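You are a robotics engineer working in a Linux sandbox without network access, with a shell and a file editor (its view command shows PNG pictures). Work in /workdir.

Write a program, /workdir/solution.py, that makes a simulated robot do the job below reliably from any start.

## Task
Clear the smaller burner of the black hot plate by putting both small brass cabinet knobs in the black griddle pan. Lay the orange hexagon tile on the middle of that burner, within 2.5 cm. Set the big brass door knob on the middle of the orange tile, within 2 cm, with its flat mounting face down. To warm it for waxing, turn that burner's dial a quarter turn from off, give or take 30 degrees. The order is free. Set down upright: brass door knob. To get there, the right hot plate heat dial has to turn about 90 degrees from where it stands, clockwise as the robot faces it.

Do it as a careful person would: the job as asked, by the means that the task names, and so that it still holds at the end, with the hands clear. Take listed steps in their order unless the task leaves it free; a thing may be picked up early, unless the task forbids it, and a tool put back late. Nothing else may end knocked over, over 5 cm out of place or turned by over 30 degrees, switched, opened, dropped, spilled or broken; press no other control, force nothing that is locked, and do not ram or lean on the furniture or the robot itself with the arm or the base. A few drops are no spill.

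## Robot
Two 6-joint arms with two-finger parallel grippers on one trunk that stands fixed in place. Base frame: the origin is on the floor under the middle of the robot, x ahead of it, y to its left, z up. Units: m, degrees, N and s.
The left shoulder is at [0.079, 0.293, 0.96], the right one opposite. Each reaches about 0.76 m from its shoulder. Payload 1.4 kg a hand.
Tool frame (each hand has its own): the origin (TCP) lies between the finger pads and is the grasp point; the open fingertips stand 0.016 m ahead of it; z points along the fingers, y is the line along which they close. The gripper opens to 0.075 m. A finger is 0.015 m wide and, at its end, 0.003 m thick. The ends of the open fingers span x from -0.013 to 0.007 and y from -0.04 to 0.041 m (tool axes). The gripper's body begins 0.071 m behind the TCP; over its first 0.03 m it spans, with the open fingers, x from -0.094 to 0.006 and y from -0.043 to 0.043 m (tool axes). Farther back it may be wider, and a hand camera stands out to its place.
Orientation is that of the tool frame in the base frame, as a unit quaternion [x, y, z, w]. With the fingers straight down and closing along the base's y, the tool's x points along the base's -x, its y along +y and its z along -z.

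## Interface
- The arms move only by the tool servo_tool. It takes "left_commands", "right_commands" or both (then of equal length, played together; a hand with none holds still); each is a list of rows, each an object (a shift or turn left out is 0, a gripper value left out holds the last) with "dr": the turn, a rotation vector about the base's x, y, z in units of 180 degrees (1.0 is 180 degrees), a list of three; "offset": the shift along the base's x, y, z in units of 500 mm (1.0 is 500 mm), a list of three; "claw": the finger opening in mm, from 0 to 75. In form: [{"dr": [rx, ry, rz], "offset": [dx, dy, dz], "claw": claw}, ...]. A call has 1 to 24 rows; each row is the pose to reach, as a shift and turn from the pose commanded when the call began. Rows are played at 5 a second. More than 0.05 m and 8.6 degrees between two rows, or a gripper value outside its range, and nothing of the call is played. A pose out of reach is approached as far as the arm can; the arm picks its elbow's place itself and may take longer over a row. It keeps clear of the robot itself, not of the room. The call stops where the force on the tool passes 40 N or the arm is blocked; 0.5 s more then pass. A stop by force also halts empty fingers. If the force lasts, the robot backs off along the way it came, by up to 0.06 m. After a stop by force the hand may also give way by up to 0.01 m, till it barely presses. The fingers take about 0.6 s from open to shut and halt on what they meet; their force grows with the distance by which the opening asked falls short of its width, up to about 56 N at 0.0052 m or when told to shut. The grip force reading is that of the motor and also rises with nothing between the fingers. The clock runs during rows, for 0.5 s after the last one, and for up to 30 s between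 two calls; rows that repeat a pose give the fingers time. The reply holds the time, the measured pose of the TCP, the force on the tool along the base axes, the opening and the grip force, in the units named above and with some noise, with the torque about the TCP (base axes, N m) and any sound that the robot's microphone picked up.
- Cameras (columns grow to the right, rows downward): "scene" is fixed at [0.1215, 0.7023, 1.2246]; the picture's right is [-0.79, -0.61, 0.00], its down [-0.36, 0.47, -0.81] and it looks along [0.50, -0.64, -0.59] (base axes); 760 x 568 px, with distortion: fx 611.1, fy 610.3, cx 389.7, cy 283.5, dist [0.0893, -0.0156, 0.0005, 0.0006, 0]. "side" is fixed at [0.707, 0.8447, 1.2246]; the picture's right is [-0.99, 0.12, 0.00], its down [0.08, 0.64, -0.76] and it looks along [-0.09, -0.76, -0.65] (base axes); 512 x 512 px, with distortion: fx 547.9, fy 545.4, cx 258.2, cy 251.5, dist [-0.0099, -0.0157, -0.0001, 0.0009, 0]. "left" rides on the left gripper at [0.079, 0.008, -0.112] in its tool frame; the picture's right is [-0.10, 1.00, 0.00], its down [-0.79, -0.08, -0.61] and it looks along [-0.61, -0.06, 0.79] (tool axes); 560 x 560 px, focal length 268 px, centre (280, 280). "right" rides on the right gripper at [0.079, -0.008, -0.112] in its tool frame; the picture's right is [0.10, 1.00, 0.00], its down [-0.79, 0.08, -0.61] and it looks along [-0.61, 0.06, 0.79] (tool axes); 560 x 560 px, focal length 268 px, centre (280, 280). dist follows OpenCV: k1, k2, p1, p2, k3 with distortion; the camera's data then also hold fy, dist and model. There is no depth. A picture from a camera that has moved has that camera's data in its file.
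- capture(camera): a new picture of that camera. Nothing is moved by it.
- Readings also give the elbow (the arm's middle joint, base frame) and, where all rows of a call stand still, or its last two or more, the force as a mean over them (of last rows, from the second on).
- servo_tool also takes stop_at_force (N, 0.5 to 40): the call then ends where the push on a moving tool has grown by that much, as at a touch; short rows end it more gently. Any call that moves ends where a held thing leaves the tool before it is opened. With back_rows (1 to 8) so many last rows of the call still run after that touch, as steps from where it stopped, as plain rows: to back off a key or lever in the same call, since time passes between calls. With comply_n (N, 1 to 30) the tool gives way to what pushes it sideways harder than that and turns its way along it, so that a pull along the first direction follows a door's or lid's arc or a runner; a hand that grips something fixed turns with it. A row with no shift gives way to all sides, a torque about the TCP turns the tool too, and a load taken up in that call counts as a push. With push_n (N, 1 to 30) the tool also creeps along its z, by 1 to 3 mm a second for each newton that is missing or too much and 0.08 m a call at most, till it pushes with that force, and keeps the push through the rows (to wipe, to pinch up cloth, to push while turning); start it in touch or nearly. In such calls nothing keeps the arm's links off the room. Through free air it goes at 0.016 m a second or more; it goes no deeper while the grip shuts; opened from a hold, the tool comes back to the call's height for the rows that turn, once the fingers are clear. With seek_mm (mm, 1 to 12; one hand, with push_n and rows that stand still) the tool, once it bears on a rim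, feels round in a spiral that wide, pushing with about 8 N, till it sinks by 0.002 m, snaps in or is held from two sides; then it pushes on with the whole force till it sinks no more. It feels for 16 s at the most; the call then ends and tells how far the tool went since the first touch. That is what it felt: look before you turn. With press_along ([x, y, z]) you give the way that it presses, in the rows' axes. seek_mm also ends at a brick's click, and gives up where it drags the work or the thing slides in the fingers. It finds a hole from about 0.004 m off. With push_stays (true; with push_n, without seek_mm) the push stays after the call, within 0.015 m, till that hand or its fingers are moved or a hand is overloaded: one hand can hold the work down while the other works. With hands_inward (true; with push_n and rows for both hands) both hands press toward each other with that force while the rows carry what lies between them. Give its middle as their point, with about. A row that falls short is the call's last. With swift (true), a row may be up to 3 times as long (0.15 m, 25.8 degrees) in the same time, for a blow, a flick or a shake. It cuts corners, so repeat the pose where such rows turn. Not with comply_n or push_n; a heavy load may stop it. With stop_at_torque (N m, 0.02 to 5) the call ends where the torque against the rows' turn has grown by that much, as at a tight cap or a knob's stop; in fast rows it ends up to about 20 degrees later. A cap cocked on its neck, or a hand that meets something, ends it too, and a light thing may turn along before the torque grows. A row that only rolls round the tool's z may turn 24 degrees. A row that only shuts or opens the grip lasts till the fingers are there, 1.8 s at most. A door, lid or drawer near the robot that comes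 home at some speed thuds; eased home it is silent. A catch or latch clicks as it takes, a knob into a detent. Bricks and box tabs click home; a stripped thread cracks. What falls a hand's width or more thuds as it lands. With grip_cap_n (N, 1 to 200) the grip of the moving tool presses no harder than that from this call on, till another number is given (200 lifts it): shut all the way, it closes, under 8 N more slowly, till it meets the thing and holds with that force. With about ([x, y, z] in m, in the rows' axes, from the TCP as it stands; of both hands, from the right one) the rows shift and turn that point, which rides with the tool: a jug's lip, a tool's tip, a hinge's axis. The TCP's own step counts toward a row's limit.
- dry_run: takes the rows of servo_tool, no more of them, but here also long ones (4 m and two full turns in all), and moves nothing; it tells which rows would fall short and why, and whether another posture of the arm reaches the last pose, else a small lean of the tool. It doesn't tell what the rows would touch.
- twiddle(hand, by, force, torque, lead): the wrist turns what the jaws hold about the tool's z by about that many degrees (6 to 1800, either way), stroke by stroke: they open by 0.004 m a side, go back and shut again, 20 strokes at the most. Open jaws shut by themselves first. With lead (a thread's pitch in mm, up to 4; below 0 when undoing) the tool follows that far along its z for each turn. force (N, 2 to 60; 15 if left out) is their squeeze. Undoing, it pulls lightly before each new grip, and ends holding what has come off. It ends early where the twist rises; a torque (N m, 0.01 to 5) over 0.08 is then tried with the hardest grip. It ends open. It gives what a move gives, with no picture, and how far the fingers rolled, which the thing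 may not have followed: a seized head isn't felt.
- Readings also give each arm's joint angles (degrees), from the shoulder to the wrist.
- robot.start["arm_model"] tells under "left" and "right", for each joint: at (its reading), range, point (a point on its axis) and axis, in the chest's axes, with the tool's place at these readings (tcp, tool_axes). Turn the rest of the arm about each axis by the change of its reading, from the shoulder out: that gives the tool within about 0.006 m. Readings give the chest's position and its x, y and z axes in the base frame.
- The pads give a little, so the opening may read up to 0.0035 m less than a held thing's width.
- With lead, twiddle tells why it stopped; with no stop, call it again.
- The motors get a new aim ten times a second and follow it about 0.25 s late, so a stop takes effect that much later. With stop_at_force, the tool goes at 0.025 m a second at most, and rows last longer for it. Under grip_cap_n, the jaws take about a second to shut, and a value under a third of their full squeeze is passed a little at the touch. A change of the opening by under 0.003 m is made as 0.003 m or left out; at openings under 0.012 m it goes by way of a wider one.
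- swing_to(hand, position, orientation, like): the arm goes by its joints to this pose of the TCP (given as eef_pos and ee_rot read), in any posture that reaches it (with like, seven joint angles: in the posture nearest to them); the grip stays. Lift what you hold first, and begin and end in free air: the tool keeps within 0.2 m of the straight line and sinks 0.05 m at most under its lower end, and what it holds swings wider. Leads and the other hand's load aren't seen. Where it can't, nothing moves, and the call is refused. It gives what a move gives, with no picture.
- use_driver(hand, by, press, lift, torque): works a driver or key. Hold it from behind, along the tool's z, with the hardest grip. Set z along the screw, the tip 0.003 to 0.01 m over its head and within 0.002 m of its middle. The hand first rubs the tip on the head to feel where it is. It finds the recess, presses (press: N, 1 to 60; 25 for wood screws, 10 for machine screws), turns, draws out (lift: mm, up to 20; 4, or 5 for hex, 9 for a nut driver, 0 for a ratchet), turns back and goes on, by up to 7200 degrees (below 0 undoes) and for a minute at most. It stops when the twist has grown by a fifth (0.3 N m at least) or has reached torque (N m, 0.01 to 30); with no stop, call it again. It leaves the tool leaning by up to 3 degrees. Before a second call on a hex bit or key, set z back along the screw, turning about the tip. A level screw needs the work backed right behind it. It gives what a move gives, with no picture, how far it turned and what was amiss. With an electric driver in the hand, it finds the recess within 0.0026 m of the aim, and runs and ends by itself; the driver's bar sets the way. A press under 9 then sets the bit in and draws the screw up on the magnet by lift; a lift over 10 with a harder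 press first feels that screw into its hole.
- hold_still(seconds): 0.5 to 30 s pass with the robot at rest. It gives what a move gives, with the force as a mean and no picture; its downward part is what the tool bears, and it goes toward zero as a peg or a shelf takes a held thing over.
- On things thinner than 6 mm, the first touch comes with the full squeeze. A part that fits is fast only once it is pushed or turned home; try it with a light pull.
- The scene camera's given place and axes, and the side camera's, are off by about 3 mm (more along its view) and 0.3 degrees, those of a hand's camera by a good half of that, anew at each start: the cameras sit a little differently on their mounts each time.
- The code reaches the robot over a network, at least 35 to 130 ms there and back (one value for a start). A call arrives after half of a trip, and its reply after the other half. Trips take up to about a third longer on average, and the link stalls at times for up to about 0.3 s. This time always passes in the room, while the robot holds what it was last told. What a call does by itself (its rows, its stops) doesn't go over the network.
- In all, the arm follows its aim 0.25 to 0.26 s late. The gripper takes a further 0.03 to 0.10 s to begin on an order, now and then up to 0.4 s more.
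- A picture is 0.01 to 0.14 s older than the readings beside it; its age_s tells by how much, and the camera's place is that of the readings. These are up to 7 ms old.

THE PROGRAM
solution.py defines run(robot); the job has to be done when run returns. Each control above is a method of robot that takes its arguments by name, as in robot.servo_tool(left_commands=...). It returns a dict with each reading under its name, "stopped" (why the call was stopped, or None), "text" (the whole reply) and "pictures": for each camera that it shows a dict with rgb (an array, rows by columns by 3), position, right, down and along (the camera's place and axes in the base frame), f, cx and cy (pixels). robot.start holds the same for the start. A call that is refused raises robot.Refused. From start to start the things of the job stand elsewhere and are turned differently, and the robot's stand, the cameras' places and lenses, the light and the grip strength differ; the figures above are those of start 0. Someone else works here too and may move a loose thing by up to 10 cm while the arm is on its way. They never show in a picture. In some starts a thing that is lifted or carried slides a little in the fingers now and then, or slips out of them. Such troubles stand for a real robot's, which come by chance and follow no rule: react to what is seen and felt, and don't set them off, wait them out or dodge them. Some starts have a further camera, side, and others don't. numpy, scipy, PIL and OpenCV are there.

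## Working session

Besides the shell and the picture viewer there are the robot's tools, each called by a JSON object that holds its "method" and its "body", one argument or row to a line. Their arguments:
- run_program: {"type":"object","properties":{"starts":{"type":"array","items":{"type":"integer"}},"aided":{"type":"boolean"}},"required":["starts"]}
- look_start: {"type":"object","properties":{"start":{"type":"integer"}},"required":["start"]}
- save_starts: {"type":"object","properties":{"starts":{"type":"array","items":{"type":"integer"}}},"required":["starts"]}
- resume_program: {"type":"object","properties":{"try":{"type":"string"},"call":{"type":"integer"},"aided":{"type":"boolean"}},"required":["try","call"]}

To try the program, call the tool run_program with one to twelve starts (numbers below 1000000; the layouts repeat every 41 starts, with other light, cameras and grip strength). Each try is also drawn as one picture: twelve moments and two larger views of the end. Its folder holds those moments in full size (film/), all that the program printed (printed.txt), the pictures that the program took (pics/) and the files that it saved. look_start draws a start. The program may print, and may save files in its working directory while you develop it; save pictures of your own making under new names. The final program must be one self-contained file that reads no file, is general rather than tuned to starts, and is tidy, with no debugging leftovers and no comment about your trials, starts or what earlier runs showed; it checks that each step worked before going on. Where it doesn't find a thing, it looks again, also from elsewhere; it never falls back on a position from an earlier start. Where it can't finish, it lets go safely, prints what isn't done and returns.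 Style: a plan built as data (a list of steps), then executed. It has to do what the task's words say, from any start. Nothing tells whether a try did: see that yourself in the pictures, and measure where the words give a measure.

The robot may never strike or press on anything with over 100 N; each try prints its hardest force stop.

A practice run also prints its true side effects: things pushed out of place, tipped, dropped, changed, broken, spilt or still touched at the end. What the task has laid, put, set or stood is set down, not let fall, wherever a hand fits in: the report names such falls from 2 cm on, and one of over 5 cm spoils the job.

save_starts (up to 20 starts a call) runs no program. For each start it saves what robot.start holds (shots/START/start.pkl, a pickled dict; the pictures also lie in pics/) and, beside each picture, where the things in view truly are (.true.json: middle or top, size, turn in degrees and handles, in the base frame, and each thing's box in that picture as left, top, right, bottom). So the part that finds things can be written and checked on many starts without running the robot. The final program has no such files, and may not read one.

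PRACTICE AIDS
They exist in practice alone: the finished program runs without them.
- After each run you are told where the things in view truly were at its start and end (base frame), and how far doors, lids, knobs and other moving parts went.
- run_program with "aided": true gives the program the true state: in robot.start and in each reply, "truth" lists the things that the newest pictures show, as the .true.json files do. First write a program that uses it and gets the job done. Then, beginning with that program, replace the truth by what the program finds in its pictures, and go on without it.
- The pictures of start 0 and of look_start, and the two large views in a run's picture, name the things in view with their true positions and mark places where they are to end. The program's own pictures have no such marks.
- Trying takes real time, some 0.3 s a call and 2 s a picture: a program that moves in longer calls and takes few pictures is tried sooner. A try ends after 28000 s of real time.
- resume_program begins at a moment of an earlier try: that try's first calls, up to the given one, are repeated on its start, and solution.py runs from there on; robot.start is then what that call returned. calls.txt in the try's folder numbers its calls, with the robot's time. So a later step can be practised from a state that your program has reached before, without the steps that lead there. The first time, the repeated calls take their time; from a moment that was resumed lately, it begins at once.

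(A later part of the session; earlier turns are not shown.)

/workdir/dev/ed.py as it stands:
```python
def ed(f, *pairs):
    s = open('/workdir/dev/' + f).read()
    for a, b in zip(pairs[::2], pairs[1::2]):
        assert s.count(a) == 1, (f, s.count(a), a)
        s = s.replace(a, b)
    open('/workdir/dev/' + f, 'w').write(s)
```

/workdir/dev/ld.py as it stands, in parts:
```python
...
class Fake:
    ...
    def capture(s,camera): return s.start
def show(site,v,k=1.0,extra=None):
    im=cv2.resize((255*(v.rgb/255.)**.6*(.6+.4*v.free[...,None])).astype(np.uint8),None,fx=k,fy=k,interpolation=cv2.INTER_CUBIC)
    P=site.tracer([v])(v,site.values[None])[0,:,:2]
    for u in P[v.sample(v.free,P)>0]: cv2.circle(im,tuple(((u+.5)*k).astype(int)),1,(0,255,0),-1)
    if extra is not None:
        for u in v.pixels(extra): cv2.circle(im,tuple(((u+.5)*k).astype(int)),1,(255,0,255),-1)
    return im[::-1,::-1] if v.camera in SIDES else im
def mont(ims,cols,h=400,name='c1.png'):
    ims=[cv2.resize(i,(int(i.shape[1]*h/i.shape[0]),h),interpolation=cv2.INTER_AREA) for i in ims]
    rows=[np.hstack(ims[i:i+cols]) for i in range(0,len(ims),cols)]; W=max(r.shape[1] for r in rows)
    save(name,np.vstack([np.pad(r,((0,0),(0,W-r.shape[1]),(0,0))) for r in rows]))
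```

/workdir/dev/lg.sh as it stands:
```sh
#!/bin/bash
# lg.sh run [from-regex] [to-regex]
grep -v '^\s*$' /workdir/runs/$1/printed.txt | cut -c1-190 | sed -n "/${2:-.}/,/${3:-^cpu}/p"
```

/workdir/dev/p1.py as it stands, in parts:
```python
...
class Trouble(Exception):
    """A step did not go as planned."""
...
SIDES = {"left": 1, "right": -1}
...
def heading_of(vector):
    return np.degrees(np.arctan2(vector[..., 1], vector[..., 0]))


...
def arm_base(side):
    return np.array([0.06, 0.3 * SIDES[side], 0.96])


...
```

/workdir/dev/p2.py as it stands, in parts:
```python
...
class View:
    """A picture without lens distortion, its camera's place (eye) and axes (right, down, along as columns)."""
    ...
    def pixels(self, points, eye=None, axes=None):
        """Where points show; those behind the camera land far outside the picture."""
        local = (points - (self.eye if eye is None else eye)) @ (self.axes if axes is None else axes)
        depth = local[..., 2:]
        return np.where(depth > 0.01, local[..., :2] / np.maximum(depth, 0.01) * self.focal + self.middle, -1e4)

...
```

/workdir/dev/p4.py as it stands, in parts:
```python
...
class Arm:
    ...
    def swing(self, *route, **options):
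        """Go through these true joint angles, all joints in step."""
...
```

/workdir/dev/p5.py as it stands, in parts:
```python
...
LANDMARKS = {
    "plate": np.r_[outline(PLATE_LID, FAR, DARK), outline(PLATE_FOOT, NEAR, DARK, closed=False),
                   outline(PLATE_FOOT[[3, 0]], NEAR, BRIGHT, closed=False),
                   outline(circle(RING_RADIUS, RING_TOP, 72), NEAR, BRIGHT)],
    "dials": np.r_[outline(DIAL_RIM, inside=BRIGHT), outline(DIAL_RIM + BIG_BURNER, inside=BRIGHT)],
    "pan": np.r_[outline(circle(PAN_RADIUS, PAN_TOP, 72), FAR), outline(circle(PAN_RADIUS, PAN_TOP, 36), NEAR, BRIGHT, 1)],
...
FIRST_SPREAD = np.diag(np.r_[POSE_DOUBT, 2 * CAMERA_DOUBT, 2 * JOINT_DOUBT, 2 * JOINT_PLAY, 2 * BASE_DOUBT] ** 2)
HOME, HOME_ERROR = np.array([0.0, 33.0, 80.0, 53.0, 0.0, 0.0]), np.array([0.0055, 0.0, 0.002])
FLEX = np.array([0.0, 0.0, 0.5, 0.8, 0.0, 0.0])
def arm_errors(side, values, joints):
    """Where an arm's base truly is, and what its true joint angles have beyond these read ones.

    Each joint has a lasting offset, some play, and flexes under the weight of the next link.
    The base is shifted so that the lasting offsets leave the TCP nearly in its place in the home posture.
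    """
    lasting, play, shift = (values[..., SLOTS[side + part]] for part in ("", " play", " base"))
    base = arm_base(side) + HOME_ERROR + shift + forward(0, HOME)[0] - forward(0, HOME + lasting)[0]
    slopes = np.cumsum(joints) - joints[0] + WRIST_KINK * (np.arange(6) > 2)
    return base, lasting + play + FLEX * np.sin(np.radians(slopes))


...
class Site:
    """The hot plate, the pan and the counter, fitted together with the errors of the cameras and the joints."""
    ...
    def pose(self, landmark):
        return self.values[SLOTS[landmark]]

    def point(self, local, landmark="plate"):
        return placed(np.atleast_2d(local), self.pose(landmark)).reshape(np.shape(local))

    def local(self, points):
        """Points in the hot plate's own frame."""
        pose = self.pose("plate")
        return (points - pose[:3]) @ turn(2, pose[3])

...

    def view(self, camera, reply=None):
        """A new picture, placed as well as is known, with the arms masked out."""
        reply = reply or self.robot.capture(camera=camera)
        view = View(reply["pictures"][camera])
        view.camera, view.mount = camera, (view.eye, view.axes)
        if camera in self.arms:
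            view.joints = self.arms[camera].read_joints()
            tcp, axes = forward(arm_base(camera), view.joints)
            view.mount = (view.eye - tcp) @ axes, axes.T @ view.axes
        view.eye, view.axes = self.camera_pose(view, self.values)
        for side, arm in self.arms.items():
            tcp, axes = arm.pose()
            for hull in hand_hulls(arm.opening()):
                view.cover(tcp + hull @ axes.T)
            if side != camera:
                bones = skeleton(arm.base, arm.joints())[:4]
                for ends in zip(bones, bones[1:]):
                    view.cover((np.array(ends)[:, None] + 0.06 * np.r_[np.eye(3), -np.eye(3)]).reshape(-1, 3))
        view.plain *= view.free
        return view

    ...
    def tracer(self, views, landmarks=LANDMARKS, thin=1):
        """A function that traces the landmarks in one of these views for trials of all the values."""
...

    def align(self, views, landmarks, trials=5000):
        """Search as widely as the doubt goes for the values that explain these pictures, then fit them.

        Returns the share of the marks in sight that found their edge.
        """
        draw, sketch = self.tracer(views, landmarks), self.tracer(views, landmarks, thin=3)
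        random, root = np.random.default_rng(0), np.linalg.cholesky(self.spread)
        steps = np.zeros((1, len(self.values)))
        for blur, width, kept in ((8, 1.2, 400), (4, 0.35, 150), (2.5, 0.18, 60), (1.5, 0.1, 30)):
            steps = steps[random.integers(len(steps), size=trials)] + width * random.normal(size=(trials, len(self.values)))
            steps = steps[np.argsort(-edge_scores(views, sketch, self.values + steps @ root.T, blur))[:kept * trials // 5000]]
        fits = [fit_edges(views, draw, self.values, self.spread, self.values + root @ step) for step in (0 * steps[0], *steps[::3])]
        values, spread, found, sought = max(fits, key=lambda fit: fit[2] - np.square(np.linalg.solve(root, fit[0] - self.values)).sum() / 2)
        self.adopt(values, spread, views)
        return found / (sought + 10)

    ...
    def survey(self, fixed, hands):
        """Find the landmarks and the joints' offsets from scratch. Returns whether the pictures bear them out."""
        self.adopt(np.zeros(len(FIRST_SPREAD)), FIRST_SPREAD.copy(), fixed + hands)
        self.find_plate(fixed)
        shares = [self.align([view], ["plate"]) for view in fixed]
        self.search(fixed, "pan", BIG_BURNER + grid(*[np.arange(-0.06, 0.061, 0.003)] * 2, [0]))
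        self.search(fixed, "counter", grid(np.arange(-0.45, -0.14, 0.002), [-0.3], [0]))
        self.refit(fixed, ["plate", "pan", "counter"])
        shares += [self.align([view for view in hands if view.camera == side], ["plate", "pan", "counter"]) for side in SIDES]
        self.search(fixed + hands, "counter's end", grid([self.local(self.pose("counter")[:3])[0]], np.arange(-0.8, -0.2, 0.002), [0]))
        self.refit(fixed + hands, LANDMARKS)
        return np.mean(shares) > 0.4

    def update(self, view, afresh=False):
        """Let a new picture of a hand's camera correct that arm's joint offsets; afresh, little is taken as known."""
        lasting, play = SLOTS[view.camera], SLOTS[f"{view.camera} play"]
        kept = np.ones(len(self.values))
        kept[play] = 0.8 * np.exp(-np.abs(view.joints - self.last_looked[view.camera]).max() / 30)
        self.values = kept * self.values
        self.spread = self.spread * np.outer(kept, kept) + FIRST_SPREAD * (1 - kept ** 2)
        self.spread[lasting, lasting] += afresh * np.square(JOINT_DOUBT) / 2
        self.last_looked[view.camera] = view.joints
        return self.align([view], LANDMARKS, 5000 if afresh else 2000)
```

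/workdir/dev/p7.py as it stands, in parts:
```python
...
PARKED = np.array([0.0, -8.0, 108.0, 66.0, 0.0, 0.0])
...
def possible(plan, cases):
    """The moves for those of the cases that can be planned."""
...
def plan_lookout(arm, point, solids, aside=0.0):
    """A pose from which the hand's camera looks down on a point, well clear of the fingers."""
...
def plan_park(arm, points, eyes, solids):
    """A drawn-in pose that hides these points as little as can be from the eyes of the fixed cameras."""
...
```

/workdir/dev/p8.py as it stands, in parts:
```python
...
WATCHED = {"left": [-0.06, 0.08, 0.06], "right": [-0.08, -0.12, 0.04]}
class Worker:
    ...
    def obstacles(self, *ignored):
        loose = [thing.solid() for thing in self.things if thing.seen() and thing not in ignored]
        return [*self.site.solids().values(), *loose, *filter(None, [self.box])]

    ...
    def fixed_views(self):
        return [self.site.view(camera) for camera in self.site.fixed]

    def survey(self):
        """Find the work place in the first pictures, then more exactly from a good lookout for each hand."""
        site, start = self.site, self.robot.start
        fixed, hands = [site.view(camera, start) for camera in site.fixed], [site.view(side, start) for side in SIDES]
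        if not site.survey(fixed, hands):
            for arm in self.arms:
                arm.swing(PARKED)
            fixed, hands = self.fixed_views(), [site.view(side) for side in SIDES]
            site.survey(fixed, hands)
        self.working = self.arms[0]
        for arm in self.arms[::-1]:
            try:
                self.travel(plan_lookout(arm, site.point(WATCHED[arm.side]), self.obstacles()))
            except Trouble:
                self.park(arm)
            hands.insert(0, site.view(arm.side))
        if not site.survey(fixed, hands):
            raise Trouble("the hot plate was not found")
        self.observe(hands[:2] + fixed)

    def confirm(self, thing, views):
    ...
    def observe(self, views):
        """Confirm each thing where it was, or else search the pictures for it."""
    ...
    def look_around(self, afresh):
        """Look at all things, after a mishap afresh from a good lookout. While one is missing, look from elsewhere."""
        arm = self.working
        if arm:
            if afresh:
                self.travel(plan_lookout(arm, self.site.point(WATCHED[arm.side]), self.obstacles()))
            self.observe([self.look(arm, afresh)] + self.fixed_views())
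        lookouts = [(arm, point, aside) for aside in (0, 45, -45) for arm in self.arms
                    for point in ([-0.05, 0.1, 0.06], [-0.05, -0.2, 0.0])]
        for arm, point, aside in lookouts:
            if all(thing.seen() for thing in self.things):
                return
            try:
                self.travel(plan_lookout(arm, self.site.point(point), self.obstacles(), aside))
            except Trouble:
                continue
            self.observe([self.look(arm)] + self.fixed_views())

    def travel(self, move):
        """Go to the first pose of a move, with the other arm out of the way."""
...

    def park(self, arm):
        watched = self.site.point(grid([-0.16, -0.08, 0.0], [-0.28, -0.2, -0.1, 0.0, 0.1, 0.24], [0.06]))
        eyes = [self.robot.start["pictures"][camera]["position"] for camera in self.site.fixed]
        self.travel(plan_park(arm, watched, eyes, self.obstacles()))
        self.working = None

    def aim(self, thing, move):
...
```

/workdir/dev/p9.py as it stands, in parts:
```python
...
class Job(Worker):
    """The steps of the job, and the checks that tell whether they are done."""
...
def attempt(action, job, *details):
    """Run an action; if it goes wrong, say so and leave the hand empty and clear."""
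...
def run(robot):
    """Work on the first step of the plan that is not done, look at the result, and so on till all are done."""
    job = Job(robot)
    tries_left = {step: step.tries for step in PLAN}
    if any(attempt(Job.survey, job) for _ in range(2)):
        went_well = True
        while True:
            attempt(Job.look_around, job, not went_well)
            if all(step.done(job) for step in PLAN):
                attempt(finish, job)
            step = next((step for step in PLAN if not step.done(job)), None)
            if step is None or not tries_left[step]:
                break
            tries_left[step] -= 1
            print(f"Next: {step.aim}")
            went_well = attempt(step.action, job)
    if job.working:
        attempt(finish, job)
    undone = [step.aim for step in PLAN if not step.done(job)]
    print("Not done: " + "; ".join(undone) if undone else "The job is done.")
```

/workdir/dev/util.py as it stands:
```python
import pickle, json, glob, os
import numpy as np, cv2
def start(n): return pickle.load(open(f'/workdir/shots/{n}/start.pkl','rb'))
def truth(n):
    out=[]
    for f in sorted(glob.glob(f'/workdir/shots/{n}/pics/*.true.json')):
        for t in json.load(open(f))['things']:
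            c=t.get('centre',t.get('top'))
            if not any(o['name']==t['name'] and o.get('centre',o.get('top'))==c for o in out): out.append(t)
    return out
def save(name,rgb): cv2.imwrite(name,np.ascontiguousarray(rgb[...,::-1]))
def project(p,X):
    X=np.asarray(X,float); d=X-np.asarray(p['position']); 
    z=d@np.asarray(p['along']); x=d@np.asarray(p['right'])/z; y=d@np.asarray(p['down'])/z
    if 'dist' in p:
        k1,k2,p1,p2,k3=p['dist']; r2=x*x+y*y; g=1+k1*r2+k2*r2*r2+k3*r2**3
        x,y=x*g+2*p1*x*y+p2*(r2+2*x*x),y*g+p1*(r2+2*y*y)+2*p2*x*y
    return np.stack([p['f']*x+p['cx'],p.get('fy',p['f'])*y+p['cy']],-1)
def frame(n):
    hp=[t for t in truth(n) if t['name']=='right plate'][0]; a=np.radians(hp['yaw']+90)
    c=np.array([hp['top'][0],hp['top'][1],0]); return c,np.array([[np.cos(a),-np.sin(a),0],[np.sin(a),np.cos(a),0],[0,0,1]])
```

```bash
cd /workdir/dev; export OMP_NUM_THREADS=1; cat > e.py <<'E'
from ed import ed
ed('p5.py','np.array([0.0055, 0.0, 0.002])','np.array([0.005, 0.002, 0.002])',
'base = arm_base(side) + HOME_ERROR + shift','base = arm_base(side) + HOME_ERROR * [1, SIDES[side], 1] + shift',
'''        shares += [self.align([view for view in hands if view.camera == side], ["plate", "pan", "counter"]) for side in SIDES]
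''','''        shares += [self.align([view], ["plate", "pan", "counter"]) for view in hands]
''',
'return np.mean(shares) > 0.4','self.shares = shares\n        return min(shares) > 0.35',
'''    def view(self, camera, reply=None):
        """A new picture, placed as well as is known, with the arms masked out."""
        reply = reply or self.robot.capture(camera=camera)
''','''    def view(self, camera, reply=None):
        """A new picture, placed as well as is known, with the arms masked out."""
        reply = reply or self.robot.capture(camera=camera)
''')
E
python e.py; cat > s1.py <<'E'
from ld import *
for n in eval(sys.argv[1]):
    r=Fake(n,side=n%2==0); j=Job(r); S=j.site; c,R=frame(n); t0=time.time()
    fixed,hands=j.fixed_views(),[S.view(s) for s in SIDES]; ok=S.survey(fixed,hands)
    print(n,ok,len(fixed),(np.array(S.shares)*100).round(),'err',(S.values[:3]-c-.44*Z)*1e3,'%.1f'%(S.values[3]-heading_of(R[:,0])),'pan',S.local(S.pose('pan')[:3])[:2]*1e3,'corner',S.local(S.pose('counter')[:3])[:2]*1e3,S.values[24:27],S.values[30:33],'%.0fs'%(time.time()-t0),flush=True)
E
(python s1.py "range(0,30)" > o1.txt & python s1.py "range(30,60)" > o2.txt; wait); cat o1.txt o2.txt
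```

```text
0 True 2 [63. 77. 75. 67.] err [-0.  -1.7  0.3] 0.0 pan [-19.6 240.3] corner [-239.1 -415.4] [-2.7  1.3  2.9] [-0.9  0.7  3.1] 8s
1 True 1 [75. 60. 74.] err [-0.9  1.   1.7] 0.1 pan [-19.4 239.9] corner [-240.2 -414.6] [-1.1 -0.1  0.5] [-2.2 -0.1  1.7] 6s
2 True 2 [38. 77. 77. 73.] err [-0.3 -1.8  0.6] 0.0 pan [-19.5 239.7] corner [-238.7 -413.6] [0.7 0.3 1.2] [ 1.1 -1.  -0.5] 8s
3 True 1 [72. 72. 67.] err [ 1.6 -0.   1.8] 0.0 pan [-19.7 239.8] corner [-239.5 -414.4] [ 1.4  2.3 -5.3] [ 1.4 -0.8  2.9] 5s
4 True 2 [46. 60. 59. 69.] err [-1.4  1.9 -2.5] -0.1 pan [-19.5 239.2] corner [-238.5 -413.8] [1.5 0.5 0.7] [-0.8  0.1 -3.8] 8s
5 True 1 [70. 72. 67.] err [2.2 0.2 3.3] 0.1 pan [-19.9 239.7] corner [-239.1 -414.9] [-0.9  1.2  0. ] [ 1.7 -1.5 -0.2] 6s
6 True 2 [69. 72. 73. 74.] err [ 2.5 -0.6  2. ] 0.0 pan [-19.9 239.8] corner [-239.  -413.5] [-0.5 -0.9 -1.4] [ 0.9  0.9 -1.2] 8s
7 False 1 [32. 58. 51.] err [-4.3 -0.3  3.6] 1.0 pan [-15.6 239.2] corner [-243.3 -417.8] [-0.1  2.4 -4.5] [ 4.3  3.4 -1.9] 5s
8 True 2 [64. 51. 70. 63.] err [-3.6 -2.9 -6.7] 0.1 pan [-18.4 240.8] corner [-240.5 -418.4] [ 0.8 -0.7  0.9] [ 3.3 -2.3  1.2] 8s
9 True 1 [64. 74. 67.] err [1.3 2.3 1.6] 0.0 pan [-19.8 239.7] corner [-239.4 -414.3] [-0.6  1.1 -1.2] [ 1.6  1.  -0.9] 5s
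10 True 2 [73. 73. 76. 69.] err [ 0.8 -2.7 -2.3] -0.1 pan [-19.4 239.9] corner [-240.  -417.7] [ 0.8 -0.1  3.7] [-0.8 -0.2 -0.8] 8s
11 True 1 [82. 70. 65.] err [1.8 0.4 1.2] 0.2 pan [-19.5 239.5] corner [-239.  -415.1] [-0.1  1.2  0.9] [-0.1  0.6 -0.6] 6s
12 True 2 [66. 70. 72. 72.] err [ 3.1 -1.4  0.2] 0.0 pan [-19.8 239.8] corner [-239.6 -416.2] [ 0.1  1.  -0.9] [-0.8 -1.3 -2.3] 8s
13 True 1 [58. 76. 68.] err [ 2.5 -2.5 -1.5] 0.2 pan [-19.3 240.3] corner [-239.7 -415.3] [-2.8 -2.4  0.3] [ 0.4 -0.4  5.3] 5s
14 True 2 [68. 69. 73. 62.] err [2.4 1.7 1.7] -0.1 pan [-19.9 239.1] corner [-238.7 -413.8] [-1.1 -2.   0.4] [ 1.3  1.9 -0.1] 8s
15 True 1 [67. 72. 56.] err [2.7 1.8 0.9] 0.2 pan [-19.9 239.1] corner [-239.6 -416. ] [-0.1 -0.6  2.5] [ 3.   0.7 -4.1] 5s
16 True 2 [64. 66. 68. 73.] err [ 1.9 -0.   2.1] -0.0 pan [-19.7 239.5] corner [-238.9 -414. ] [-2.2 -0.7  1.2] [-0.2  1.4 -0.9] 8s
17 True 1 [61. 73. 59.] err [0.1 0.7 0.5] -0.5 pan [-19.7 239.8] corner [-238.2 -416. ] [-4.3  0.1 -4.2] [-2.1  0.3  1.4] 6s
18 True 2 [68. 60. 71. 73.] err [-1.3 -0.7 -1.5] -0.2 pan [-19.5 239.1] corner [-238.8 -417. ] [-1.7 -0.6 -0.2] [ 1.6 -0.8 -4.4] 8s
19 True 1 [73. 65. 70.] err [ 0.7 -2.3 -4.2] -0.0 pan [-19.8 240.2] corner [-239.8 -418.1] [-0.6  0.1  0.4] [-2.1 -0.1  3.2] 5s
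20 True 2 [68. 70. 79. 70.] err [-1.3 -1.6  0.3] -0.0 pan [-19.8 240.1] corner [-239.1 -413.2] [-1.2 -2.5  3.6] [3.  0.9 0.2] 8s
21 True 1 [64. 74. 65.] err [ 0.6 -0.8  0.7] -0.3 pan [-19.7 240.6] corner [-238.3 -414.5] [ 2.9 -0.3 -1. ] [ 1.1  0.1 -1. ] 6s
22 True 2 [70. 64. 67. 69.] err [ 0.1 -2.4 -3.4] 0.2 pan [-18.8 240.3] corner [-239.7 -416.7] [ 0.3 -1.  -2.1] [-3.4  0.3 -0.4] 8s
23 True 1 [39. 66. 60.] err [ 1.  -1.5  1. ] 0.2 pan [-19.9 239.9] corner [-239.  -415.3] [-2.6  1.5 -0.1] [-1.5  1.4 -1.3] 6s
24 False 2 [35. 68. 73. 67.] err [ 0.3 -0.3 -3. ] -0.1 pan [-20.4 239.6] corner [-239.  -415.4] [ 4.7 -0.  -2.7] [1.6 1.7 0.5] 8s
25 True 1 [67. 78. 68.] err [ 1.3 -1.7  3. ] 0.0 pan [-20.2 239.8] corner [-239.  -414.1] [-1.7 -1.7  0.5] [1.2 0.7 1.8] 5s
26 True 2 [41. 70. 70. 72.] err [1.8 0.9 1.4] -0.0 pan [-19.9 239.4] corner [-238.8 -413.4] [-2.8 -2.4 -2.8] [0.1 1.4 2.3] 8s
27 True 1 [73. 69. 72.] err [ 1.  -4.5 -0.4] -0.0 pan [-19.7 240. ] corner [-238.7 -414.5] [1.  1.5 0.3] [-0.   0.8  1.6] 6s
28 True 2 [70. 50. 66. 71.] err [0.7 0.4 1.6] -0.0 pan [-20.  239.8] corner [-240.1 -416.6] [-3.1  0.9  0.8] [-2.3 -0.5  3.6] 8s
29 True 1 [75. 71. 59.] err [2.3 0.7 1.5] 0.0 pan [-19.8 239. ] corner [-238.6 -415.5] [ 0.8 -0.2  3.6] [-4.1  2.2  0.3] 6s
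30 True 2 [70. 66. 75. 70.] err [ 3.1 -1.  -0.4] 0.2 pan [-19.7 240. ] corner [-239. -414.] [ 0.  -0.3  1.4] [ 0.1  0.7 -3.1] 8s
31 True 1 [76. 69. 78.] err [ 2.7 -1.1  2.7] 0.1 pan [-19.9 239.7] corner [-238.6 -414.3] [-1.8 -0.9 -0.2] [ 3.  -1.3 -2.4] 6s
32 True 2 [63. 66. 72. 69.] err [-1.5  2.4  0.5] 0.0 pan [-19.9 239.6] corner [-239.3 -413.3] [1.7 0.4 2.9] [2.6 2.5 4.4] 8s
33 True 1 [65. 72. 57.] err [ 1.7 -0.1 -2.5] -0.1 pan [-19.6 239.2] corner [-238.7 -417. ] [ 1.7 -0.3 -0. ] [-2.5  2.8  4.4] 5s
34 True 2 [71. 46. 73. 65.] err [ 0.8 -2.   1.4] -0.0 pan [-19.8 239.9] corner [-238.8 -415.4] [ 0.9 -1.5  1.2] [-2.7  1.4 -3.8] 8s
35 True 1 [65. 76. 62.] err [ 1.2 -2.8  0.5] 0.1 pan [-19.2 240.4] corner [-239.4 -414.3] [ 0.3 -0.1 -0.6] [-3.2  0.3  4.3] 5s
36 True 2 [56. 75. 69. 67.] err [-1.1 -1.7  0.7] -0.1 pan [-19.4 240.5] corner [-239. -414.] [-1.3 -0.8 -0.5] [-4.9 -1.3 -2.7] 7s
37 True 1 [52. 69. 63.] err [ 2.9 -1.3  0.9] -0.2 pan [-19.9 239.2] corner [-238.6 -414.7] [-2.8  0.7 -1. ] [-4.2  1.1  0.2] 5s
38 True 2 [59. 70. 68. 70.] err [ 1.7 -0.7  2.3] 0.0 pan [-19.7 239.8] corner [-239.1 -415. ] [ 1.5  0.4 -0.1] [-4.5 -0.7 -1.5] 8s
39 True 1 [67. 64. 62.] err [-1.5  1.2  0.1] -0.0 pan [-19.  239.3] corner [-239.2 -414.6] [-2.3 -0.4  0.2] [ 2.7  0.1 -1.3] 5s
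40 True 2 [49. 45. 75. 60.] err [-0.4  0.6  0.8] 0.1 pan [-20.  239.4] corner [-239.5 -415.3] [-4.2 -0.4  1. ] [-2.4  1.8  0.1] 8s
41 True 1 [36. 59. 47.] err [-0.2  1.9  2.7] 0.5 pan [-19.8 239.1] corner [-239.1 -414.1] [-3.   1.   2.6] [-1.2  0.7  2.7] 5s
42 True 2 [46. 60. 81. 74.] err [-1.1 -1.4 -0.9] 0.1 pan [-19.6 239.7] corner [-239.5 -414.4] [-0.8  0.3  0.5] [-2.  -0.1  1.7] 8s
43 True 1 [75. 74. 68.] err [3.5 1.2 1.7] 0.2 pan [-20.1 239.7] corner [-239.5 -414.8] [0.7 0.5 1. ] [ 0.7 -0.7 -0.6] 5s
44 True 2 [74. 71. 69. 73.] err [ 0.5 -1.1 -0.8] 0.0 pan [-19.4 240.7] corner [-239.4 -414.1] [ 1.3  2.2 -5.2] [ 1.3 -0.9  2.8] 7s
45 True 1 [48. 62. 60.] err [ 0.8 -1.1  4. ] 0.1 pan [-19.9 239.6] corner [-239.2 -414. ] [1.4 0.3 0.3] [-1.   0.2 -3.6] 5s
46 True 2 [69. 54. 73. 79.] err [-0.7 -0.5  0.4] 0.1 pan [-19.6 239.9] corner [-239.  -413.9] [-1.1  0.9  0.1] [ 2.1 -1.8 -0.3] 8s
47 True 1 [64. 67. 74.] err [-2.9 -5.  -6.2] -0.0 pan [-18.  240.3] corner [-241.7 -418.4] [-0.4 -0.2 -0.9] [ 1.7  1.5 -0.7] 6s
48 True 2 [71. 68. 68. 70.] err [-3.   2.  -2.1] -0.0 pan [-18.6 240.6] corner [-239.7 -415.5] [-0.4  2.  -4.5] [ 4.1  2.3 -1.9] 8s
49 True 1 [69. 68. 73.] err [ 1.3 -2.6 -0.5] -0.1 pan [-19.6 239.2] corner [-239.3 -417.3] [ 0.9 -1.3  0.9] [ 3.1 -2.4  1.3] 6s
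50 True 2 [74. 64. 76. 68.] err [ 2.8 -2.3 -1. ] 0.0 pan [-19.8 240.1] corner [-239.8 -415.7] [-0.5  1.5 -1. ] [ 1.6  1.1 -1. ] 8s
51 True 1 [69. 75. 71.] err [1.8 0.7 0.6] -0.0 pan [-19.5 239.3] corner [-238.9 -414.3] [ 0.8 -0.3  3.4] [-1.1 -0.  -1. ] 5s
52 True 2 [72. 72. 75. 63.] err [0.3 0.1 1.1] -0.0 pan [-19.6 240.2] corner [-238.7 -415.1] [-0.4  1.4  1.4] [-0.2  1.2 -0.6] 8s
53 True 1 [62. 75. 72.] err [ 2.6 -2.  -0.5] 0.1 pan [-19.3 240.3] corner [-239.4 -415.5] [ 0.3  1.2 -1.2] [-0.9 -0.8 -2.8] 5s
54 True 2 [74. 61. 72. 66.] err [ 1.2 -0.8 -0.3] -0.2 pan [-18.9 239.5] corner [-238.9 -414.1] [-2.5 -2.7  0.5] [ 0.2 -1.1  5.5] 8s
55 False 1 [31. 61. 52.] err [-1.7 -1.6  0.1] 0.4 pan [-19.6 240. ] corner [-240.1 -416. ] [-1.  -1.4 -0.1] [ 2.1  2.  -0.7] 6s
56 True 2 [77. 55. 73. 73.] err [ 0.5 -0.1 -0.4] 0.1 pan [-18.8 239.9] corner [-239.5 -414.4] [ 0.1 -0.3  2.6] [ 3.1  0.7 -3.8] 9s
57 True 1 [42. 60. 60.] err [ 0.3 -2.4 -0.7] -0.1 pan [-20.  240.4] corner [-239.8 -416.1] [-2.4 -0.5  1.3] [-0.2  2.  -0.9] 5s
58 True 2 [73. 73. 68. 73.] err [ 3.  -1.6  1. ] -0.2 pan [-19.9 239.7] corner [-238.8 -413.1] [-4.3 -0.1 -4.3] [-2.8  0.5  1.1] 8s
59 False 1 [33. 63. 59.] err [-0.8 -0.3 -1. ] 0.4 pan [-16.9 239.2] corner [-243.7 -417.2] [-2.1 -0.1 -0.1] [ 2.  -0.5 -4.2] 5s
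```

```bash
cd /workdir/dev; export OMP_NUM_THREADS=1; cat > s2.py <<'E'
from ld import *
ims=[]
for n in eval(sys.argv[1]):
    r=Fake(n,side=n%2==0); j=Job(r); S=j.site
    fixed,hands=j.fixed_views(),[S.view(s) for s in SIDES]; ok=S.survey(fixed,hands)
    v=fixed[0]; p=v.pixels(S.point([0,.05,.05])).astype(int); im=show(S,v,2.); x,y=np.clip(2*p-[450,300],0,[1520-900,1136-600]); ims.append(im[y:y+600,x:x+900])
mont(ims,2,600)
E
python s2.py "[7,59,55,24]"
```

```text
(no output)
```

View /workdir/dev/c1.png

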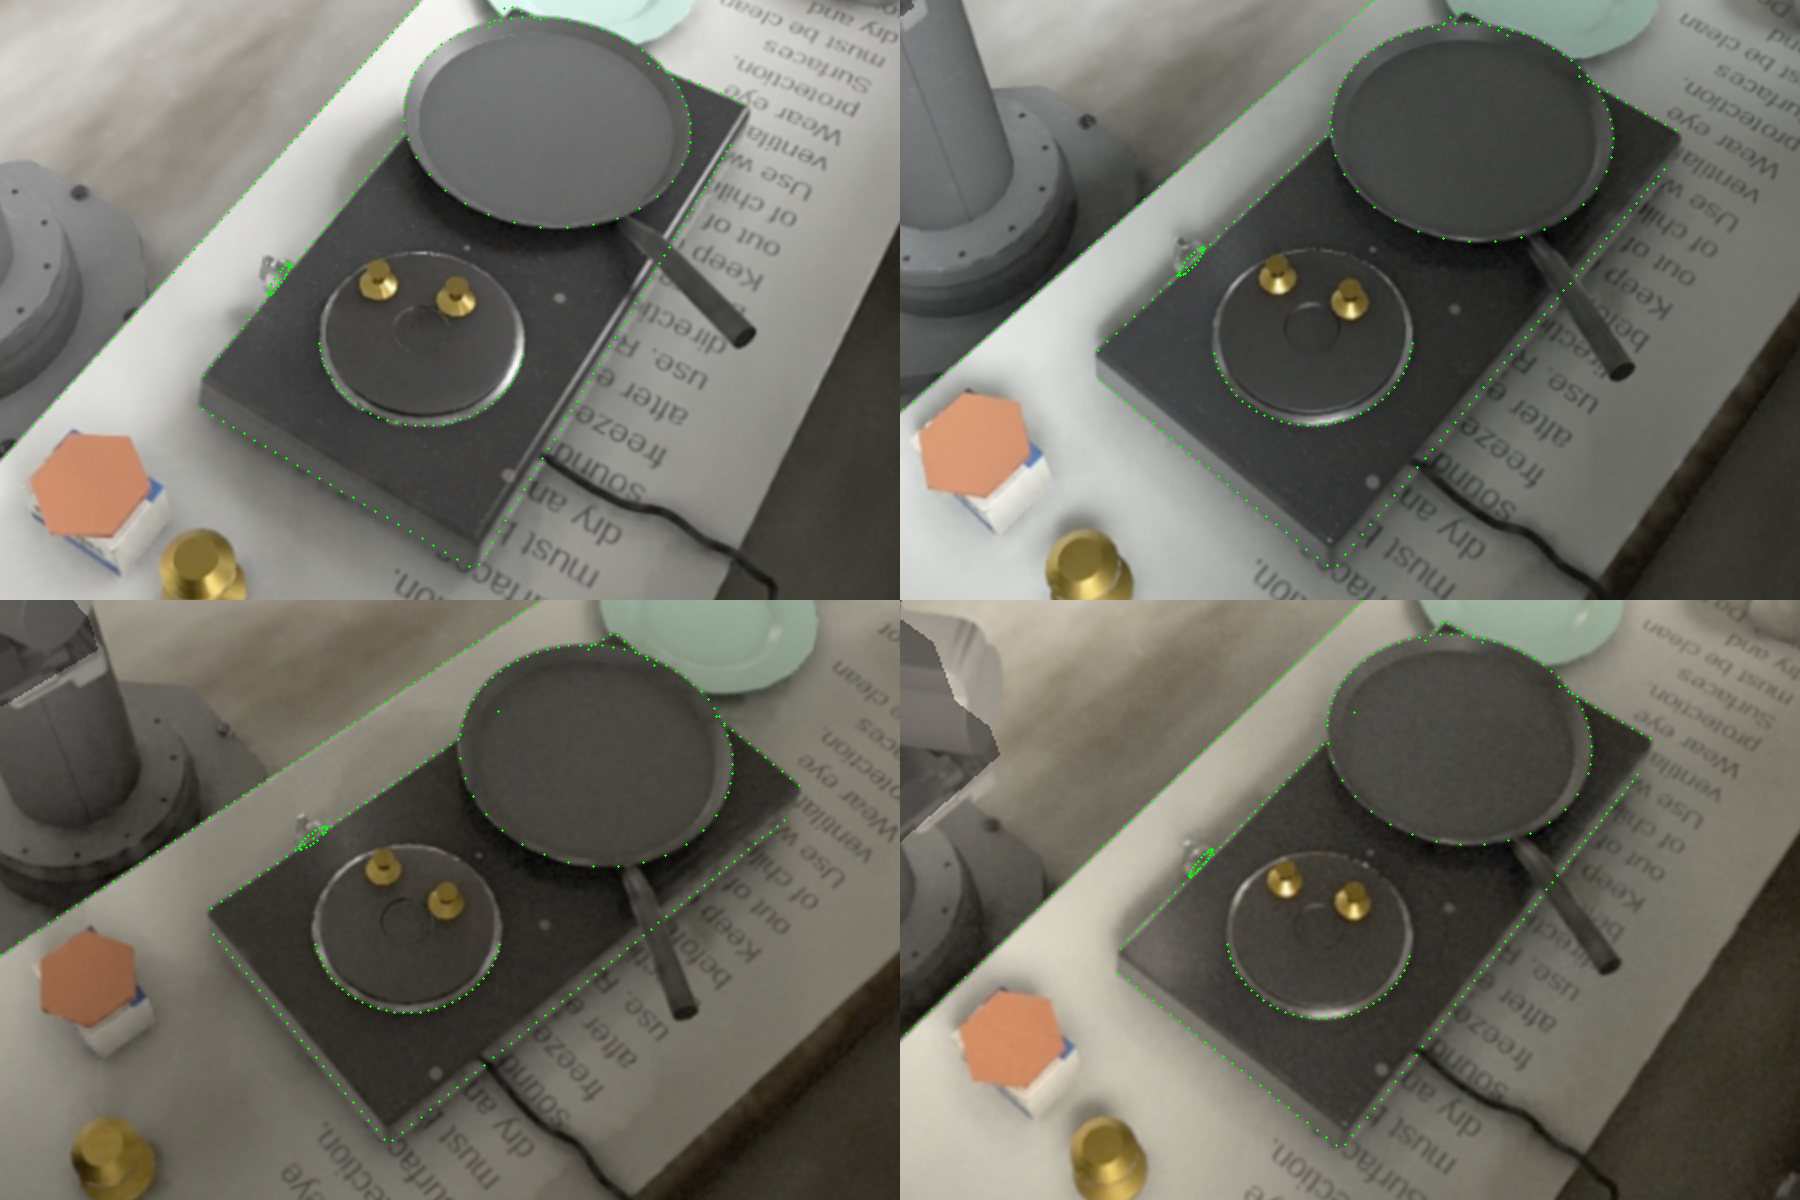

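```bash
cd /workdir/dev; export OMP_NUM_THREADS=1; cat > e.py <<'E'
from ed import ed
ed('p5.py','''        shares = [self.align([view], ["plate"]) for view in fixed]
''','''        for view in fixed:
            self.align(view, ["plate"])
''',
'''shares += [self.align([view], ["plate", "pan", "counter"]) for view in hands]''','''shares = [self.align(view, ["plate", "pan", "counter"]) for view in hands]''',
'self.shares = shares\n        return min(shares) > 0.35','return min(shares) > 0.38',
'''    def align(self, views, landmarks, trials=5000):
        """Search as widely as the doubt goes for the values that explain these pictures, then fit them.''',
'''    def align(self, view, landmarks, trials=5000):
        """Search as widely as the doubt goes for the values that explain a picture, then fit them.''',
'''        draw, sketch = self.tracer(views, landmarks), self.tracer(views, landmarks, thin=3)
''','''        views = [view]
        draw, sketch = self.tracer(views, landmarks), self.tracer(views, landmarks, thin=3)
''',
'return self.align([view], LANDMARKS','return self.align(view, LANDMARKS',
'''    def view(self, camera, reply=None):''','''    def view(self, camera):''',
'''        reply = reply or self.robot.capture(camera=camera)
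        view = View(reply["pictures"][camera])''','''        view = View(self.robot.capture(camera=camera)["pictures"][camera])''',
'''"""Find the landmarks and the joints' offsets from scratch. Returns whether the pictures bear them out."""''',
'''"""Find the landmarks and the arms' errors from scratch. Returns whether the hands' pictures bear them out."""''')
ed('p8.py','''    def survey(self):
        """Find the work place in the first pictures, then more exactly from a good lookout for each hand."""
        site, start = self.site, self.robot.start
        fixed, hands = [site.view(camera, start) for camera in site.fixed], [site.view(side, start) for side in SIDES]
        if not site.survey(fixed, hands):
            for arm in self.arms:
                arm.swing(PARKED)
            fixed, hands = self.fixed_views(), [site.view(side) for side in SIDES]
            site.survey(fixed, hands)
        self.working = self.arms[0]
        for arm in self.arms[::-1]:
            try:
                self.travel(plan_lookout(arm, site.point(WATCHED[arm.side]), self.obstacles()))
            except Trouble:
                self.park(arm)
            hands.insert(0, site.view(arm.side))
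        if not site.survey(fixed, hands):
            raise Trouble("the hot plate was not found")
        self.observe(hands[:2] + fixed)
''','''    def survey(self, aside):
        """Find the work place from where the hands are, then more exactly from a good lookout for each of them."""
        site, fixed = self.site, self.fixed_views()
        if not site.survey(fixed, [site.view(side) for side in SIDES]):
            for arm in self.arms:
                arm.swing(PARKED + arm.offset)
            fixed = self.fixed_views()
            site.survey(fixed, [site.view(side) for side in SIDES])
        self.working, hands = self.arms[0], []
        for arm in self.arms[::-1]:
            self.go_to_lookout(arm, WATCHED[arm.side], aside)
            hands.append(site.view(arm.side))
        if not site.survey(fixed, hands):
            raise Trouble("the hot plate was not found")
        self.observe(hands + fixed)

    def go_to_lookout(self, arm, point, aside=0):
        """Bring a hand's camera over a point in the hot plate's frame, or draw the arm in where it can't get there."""
        moves = possible(plan_lookout, [(arm, self.site.point(point), self.obstacles(), aside)])
        self.travel(moves[0] if moves else self.parking(arm))
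''',
'''                self.travel(plan_lookout(arm, self.site.point(WATCHED[arm.side]), self.obstacles()))
''','''                self.go_to_lookout(arm, WATCHED[arm.side])
''',
'''            try:
                self.travel(plan_lookout(arm, self.site.point(point), self.obstacles(), aside))
            except Trouble:
                continue
''','''            self.go_to_lookout(arm, point, aside)
''',
'''    def park(self, arm):
        watched''','''    def parking(self, arm):
        watched''',
'''        self.travel(plan_park(arm, watched, eyes, self.obstacles()))
        self.working = None
''','''        return plan_park(arm, watched, eyes, self.obstacles())

    def park(self, arm):
        self.travel(self.parking(arm))
        self.working = None
''')
ed('p9.py','any(attempt(Job.survey, job) for _ in range(2))','any(attempt(Job.survey, job, aside) for aside in (0, 30, -30))')
E
python e.py
cat >> ld.py <<'E'
_view=Site.view
def _v(s,camera,reply=None):
    if reply is None: return _view(s,camera)
    r=s.robot
    class C: capture=staticmethod(lambda camera:reply)
    s.robot=C; v=_view(s,camera); s.robot=r; return v
Site.view=_v
E
./lg.sh 035_start101 'Next: both' 'Next: the tile on the burner$' | cut -c1-170
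```

```text
Next: both cabinet knobs in the pan
   [36] travel left c1.4 h-23 p32 i0 err [ 1.  -1.   1.7]
   [37] aim first cabinet knob e[-0.1 -0.9  0.5] shift [-0.   0.5 -0.5] off [ 0.5  1.5 -1.4  0.3 -0.3  0.9]
   [39] update 0.24 False [ 0.6  1.5 -1.4  0.4 -0.3  0.9]
   [39] aim first cabinet knob e[-0.1 -0.9  0.6] shift [-0.2  0.  -1.5] off [ 0.6  1.5 -1.4  0.4 -0.3  0.9]
   [40] settle [-0.4  0.6 -1. ] sag [ 0.1  0.1 -0.2  0.1 -0.1 -0. ]
   [41] grip [36.   6.5] 0.0353 err [ 0.2  1.  -1.2] F [-1.9, -0.4, 0.9]
   [42] settle [-1.3 -0.3 -0.1] sag [ 0.1  0.   0.4 -0.4 -0.1 -0. ]
      [43] TEXT stops so far: 1, the hardest at 40 N | stopped in row 2 (left hand): the force on the tool passed its limit at 40 N (the readings are from after the stop)
Trouble: the left arm was stopped: stopped in row 2 (left hand): the force on the tool passed its limit at 40 N (the readings are from after the stop); the commanded pose
      [44] TEXT stops so far: 1, the hardest at 40 N [23.1, 116.0, 0.0, 24.7, -20.1, 89.7, 0.8] [0.651, 0.0461, 0.5323]
   [44] grip [52.3] 0.0524 err [-0.1 -0.1 -0.2] F [-1.0, 0.0, 0.5]
      [45] TEXT stops so far: 1, the hardest at 40 N [23.1, 96.8, 0.0, 62.9, -37.9, 89.7, 0.7] [0.6149, 0.0616, 0.5553]
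      [46] TEXT stops so far: 1, the hardest at 40 N [23.0, 83.6, 0.0, 76.7, -38.7, 89.6, 0.7] [0.6142, 0.0628, 0.6151]
      [47] TEXT stops so far: 1, the hardest at 40 N [21.5, 60.9, 0.0, 88.7, 10.3, 89.4, 0.8] [0.4944, 0.1266, 0.6668]
   [47] travel left c0.0 h-21 p70 i312 err [ 1.   0.6 -1. ]
   [48] update 0.54 True [ 0.3  1.5 -1.6  0.4 -0.4  0.8]
   [50] observe ['left', 'scene', 'side'] tile e[ 0.1 -0.1  1.3] door e[0.1 0.2 0. ] firs e[-0.1 -0.8  0.5] seco e[ 0.7  0.1 -0. ]
Next: both cabinet knobs in the pan
      [51] TEXT stops so far: 1, the hardest at 40 N [23.1, 83.3, 0.0, 75.2, -36.3, 89.8, 1.1] [0.6188, 0.0603, 0.6202]
   [51] travel left c1.4 h-23 p32 i0 err [-1.3 -0.3  1.4]
   [52] aim first cabinet knob e[-0.2 -0.9  0.5] shift [-0.2  0.  -0.4] off [ 0.5  1.6 -1.7  0.5 -0.4  0.9]
      [53] TEXT stops so far: 1, the hardest at 40 N [23.1, 96.9, 0.0, 61.2, -37.0, 89.5, 1.0] [0.6218, 0.0576, 0.5613]
   [54] update 0.23 False [ 0.5  1.6 -1.7  0.6 -0.4  0.9]
   [54] aim first cabinet knob e[-0.2 -0.9  0.5] shift [-1.  -1.8 -1.4] off [ 0.5  1.6 -1.7  0.6 -0.4  0.9]
      [55] TEXT stops so far: 1, the hardest at 40 N [23.2, 115.9, 0.0, 23.8, -18.3, 89.5, 1.0] [0.6509, 0.0441, 0.534]
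   [55] settle [-0.8 -0.3  0.2] sag [-0.1 -0.2  1.3 -1.6 -0.2  0. ]
      [56] TEXT stops so far: 1, the hardest at 40 N [23.3, 115.8, 0.0, 24.5, -19.0, 89.7, 1.0] [0.6498, 0.0441, 0.5328]
   [56] grip [36.   6.5] 0.0369 err [-0.3  0.3 -1.4] F [-1.3, 0.3, 0.3]
   [56] settle [ 0.3 -0.3  1.4] sag [-0.1 -0.2  1.3 -1.6 -0.2  0. ]
      [57] TEXT stops so far: 1, the hardest at 40 N [23.3, 115.8, 0.0, 24.5, -19.0, 89.7, 1.0] [0.6498, 0.044, 0.5328]
   [57] grip [32.   6.5] 0.0315 err [-0.3  0.2 -1.4] F [-1.0, 1.0, -0.3]
      [58] TEXT stops so far: 1, the hardest at 40 N [23.3, 115.8, 0.0, 24.5, -19.0, 89.7, 1.0] [0.6498, 0.0441, 0.5328]
   [58] grip [28.   6.5] 0.0285 err [-0.3  0.3 -1.4] F [-1.2, 0.9, -1.0]
      [59] TEXT stops so far: 1, the hardest at 40 N [23.3, 115.8, 0.0, 24.6, -19.3, 89.7, 1.0] [0.6501, 0.0443, 0.5329]
   [59] grip [24.   6.5] 0.0274 err [ 0.   0.5 -1.3] F [3.6, -1.1, -0.7]
      [60] TEXT stops so far: 1, the hardest at 40 N [23.3, 115.8, 0.0, 24.6, -19.3, 89.8, 1.0] [0.6499, 0.044, 0.5328]
   [60] grip [ 0. 18.] 0.0274 err [-0.2  0.2 -1.4] F [-0.3, 0.1, 1.0]
      [61] TEXT stops so far: 1, the hardest at 40 N [23.3, 104.2, 0.0, 43.3, -25.1, 89.8, 1.0] [0.645, 0.0459, 0.5552]
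   [61] took first cabinet knob [-0.5 -0.   7.9] w 0.0274 err [-3.8  1.5 -4.5]
      [62] TEXT stops so far: 1, the hardest at 40 N [5.3, 86.5, 0.0, 93.7, -58.7, 89.6, 0.8] [0.582, 0.2498, 0.5678]
   [62] travel left c0.0 h-5 p32 i0 err [-2.1 -1.1  3.1]
      [63] TRUE cabinet knob [0.582, 0.25, 0.565] -163.0 0
   [63] update 0.17 False [ 0.4  1.5 -1.7  0.5 -0.2  0.7]
   [63] held [-0.5 -0.   7.9] -> [-2.3 -0.   5.2] turn [ -0. -10.   0.] before e[ 2.1  1.5 -3.6] after e[ 0.8  1.6 -0.6] w 0.0274
      [64] TEXT stops so far: 1, the hardest at 40 N [4.9, 91.6, 0.0, 87.9, -58.0, 89.6, 0.8] [0.5864, 0.2532, 0.5456]
      [65] TEXT stops so far: 1, the hardest at 40 N [5.0, 91.9, 0.0, 87.6, -57.8, 89.6, 0.8] [0.5853, 0.2519, 0.5434]
   [65] settle [-0.1  0.6 -1. ] sag [-0.1  0.3  0.1 -1.2 -0.2  0.1]
      [66] TEXT stops so far: 1, the hardest at 40 N [5.0, 93.3, 0.0, 85.6, -56.5, 89.8, 0.6] [0.5857, 0.2529, 0.5353]
      [67] TEXT stops so far: 1, the hardest at 40 N [5.0, 93.2, 0.0, 85.5, -56.5, 89.6, 0.6] [0.5862, 0.2524, 0.5358]
   [67] grip [50.] 0.0502 err [ 0.8 -0.   0.5] F [1.4, -1.1, -1.2]
      [68] TEXT stops so far: 1, the hardest at 40 N [5.0, 86.2, 0.0, 99.8, -63.1, 89.7, 0.6] [0.5538, 0.2551, 0.5604]
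      [69] TEXT stops so far: 1, the hardest at 40 N [5.0, 72.9, 0.0, 111.0, -61.9, 89.7, 0.6] [0.554, 0.2552, 0.6242]
      [70] TRUE cabinet knob [0.585, 0.253, 0.532] -163.0 0
   [70] update 0.27 False [ 0.3  1.6 -1.7  0.5 -0.1  0.6]
   [72] observe ['left', 'scene', 'side'] tile e[-0.3 -1.1  1.3] door e[-0.8  0.2  0. ] firs e[-0.1  0.4 -0. ] seco e[-0.1  0.1 -0. ]
Next: the tile drawn over an edge
      [73] TEXT stops so far: 1, the hardest at 40 N [-8.3, -2.2, 0.0, 121.8, 54.7, 90.1, 0.6] [0.2901, 0.3335, 0.9116]
      [74] TEXT stops so far: 1, the hardest at 40 N [-9.5, -8.7, 0.0, 122.7, 64.7, 90.1, 0.6] [0.2469, 0.3313, 0.9351]
   [74] travel left c0.1 h10 p90 i12 err [ 6.5  1.1 -0.1]
      [75] TEXT stops so far: 1, the hardest at 40 N [10.1, 86.6, 0.0, 55.6, 26.0, 93.4, 7.7] [0.5403, -0.2182, 0.5744]
   [75] travel right c1.7 h-1 p75 i60 err [-0.7 -0.7 -1. ]
   [76] aim tile e[-0.4 -1.2  1.5] shift [ 4.8 -2.8  1.6] off [-1.  -0.2  1.7 -3.8 -0.8  2. ]
      [77] TEXT stops so far: 1, the hardest at 40 N [10.0, 100.0, 0.0, 40.0, 27.9, 93.4, 7.9] [0.5446, -0.2188, 0.521]
   [77] settle [-0.5 -0.   1. ] sag [-0.1 -0.6  1.6 -1.4 -0.1 -0. ]
      [78] TEXT stops so far: 1, the hardest at 40 N [10.0, 106.3, 0.0, 32.3, 28.9, 93.4, 7.9] [0.5432, -0.219, 0.4982]
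      [79] TEXT stops so far: 1, the hardest at 40 N [10.8, 94.1, 0.0, 60.6, 11.5, 93.7, 8.6] [0.5099, -0.2191, 0.5014]
      [80] TEXT stops so far: 1, the hardest at 40 N [10.5, 97.9, 0.0, 51.6, 17.9, 93.7, 8.4] [0.5207, -0.2191, 0.4993]
      [81] TEXT stops so far: 1, the hardest at 40 N [10.4, 89.0, 0.0, 60.8, 17.4, 93.7, 8.4] [0.5228, -0.2192, 0.5389]
      [82] TRUE hexagon floor tile [0.48, -0.219, 0.493] 179.0 0
   [84] observe ['right', 'scene', 'side'] tile e[ 1.1 -4.2  1.5] door e[-0.2 -2.1  0. ] firs e[ 0.7  0.2 -0. ] seco e[ 0.2 -0.2 -0. ]
Next: the tile drawn over an edge
      [85] TEXT stops so far: 1, the hardest at 40 N [10.4, 81.9, 0.0, 67.1, 18.0, 93.7, 8.4] [0.5235, -0.2194, 0.574]
   [85] travel right c1.5 h-1 p75 i60 err [-1.  -0.3 -0.9]
   [86] aim tile e[ 0.9 -4.2  1.5] shift [ 1.  -1.5  0.3] off [-0.9 -0.2  1.8 -3.8 -1.1  1.9]
      [87] TEXT stops so far: 1, the hardest at 40 N [10.2, 93.1, 0.0, 56.1, 18.2, 93.8, 8.3] [0.5242, -0.2216, 0.5219]
   [87] settle [ 0.5  0.6 -1.1] sag [-0.1 -0.2  0.5 -0.5 -0.2 -0.1]
      [88] TEXT stops so far: 1, the hardest at 40 N [10.2, 98.9, 0.0, 49.2, 19.3, 93.8, 8.2] [0.5247, -0.2216, 0.4989]
      [89] TEXT stops so far: 1, the hardest at 40 N [10.6, 94.5, 0.0, 60.5, 11.6, 93.9, 8.5] [0.5072, -0.2211, 0.4985]
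      [90] TEXT stops so far: 1, the hardest at 40 N [10.3, 97.6, 0.0, 52.3, 17.2, 93.8, 8.4] [0.5211, -0.2212, 0.4987]
      [91] TEXT stops so far: 1, the hardest at 40 N [10.2, 88.9, 0.0, 61.3, 17.2, 93.8, 8.3] [0.5213, -0.2217, 0.5382]
      [92] TRUE hexagon floor tile [0.476, -0.22, 0.493] -179.0 0
   [94] observe ['right', 'scene', 'side'] tile e[ 1.7 -4.1  1.6] door e[-0.6 -1.7  0. ] firs e[ 0.6  0.1 -0. ] seco e[ 0.5  0.1 -0. ]
Next: the tile drawn over an edge
      [95] TEXT stops so far: 1, the hardest at 40 N [10.3, 81.6, 0.0, 67.8, 18.1, 93.8, 8.3] [0.5201, -0.2213, 0.5741]
   [95] travel right c1.9 h-1 p75 i60 err [-1.2 -1.3 -0.4]
   [96] aim tile e[ 1.5 -4.1  1.5] shift [ 1.  -0.5  0.3] off [-1.  -0.3  1.9 -3.8 -1.   1.9]
      [97] TEXT stops so far: 1, the hardest at 40 N [10.2, 93.5, 0.0, 56.3, 17.6, 93.8, 8.3] [0.5222, -0.2215, 0.5182]
      [98] TEXT stops so far: 1, the hardest at 40 N [10.3, 93.8, 0.0, 55.9, 17.7, 93.7, 8.1] [0.522, -0.2202, 0.5173]
   [98] settle [-0.6 -0.1  0.1] sag [-0.  -0.5  0.8 -0.7 -0.3 -0.1]
      [99] TEXT stops so far: 1, the hardest at 40 N [10.3, 98.7, 0.0, 50.6, 18.2, 93.7, 8.1] [0.5206, -0.2206, 0.4961]
      [100] TEXT stops so far: 1, the hardest at 40 N [10.8, 94.9, 0.0, 60.5, 11.4, 93.7, 8.4] [0.5049, -0.2201, 0.4956]
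      [101] TEXT stops so far: 1, the hardest at 40 N [10.4, 97.8, 0.0, 51.4, 18.3, 93.7, 8.3] [0.5208, -0.2197, 0.5]
      [102] TEXT stops so far: 1, the hardest at 40 N [10.4, 88.6, 0.0, 61.8, 16.8, 93.8, 8.3] [0.5212, -0.2199, 0.5391]
      [103] TRUE hexagon floor tile [0.473, -0.219, 0.493] 180.0 0
   [105] observe ['right', 'scene', 'side'] tile e[ 0.9 -4.   1.6] door e[-0.4 -1.8  0. ] firs e[ 0.5 -0.  -0. ] seco e[ 0.4  0.  -0. ]
Next: the tile on the burner
```

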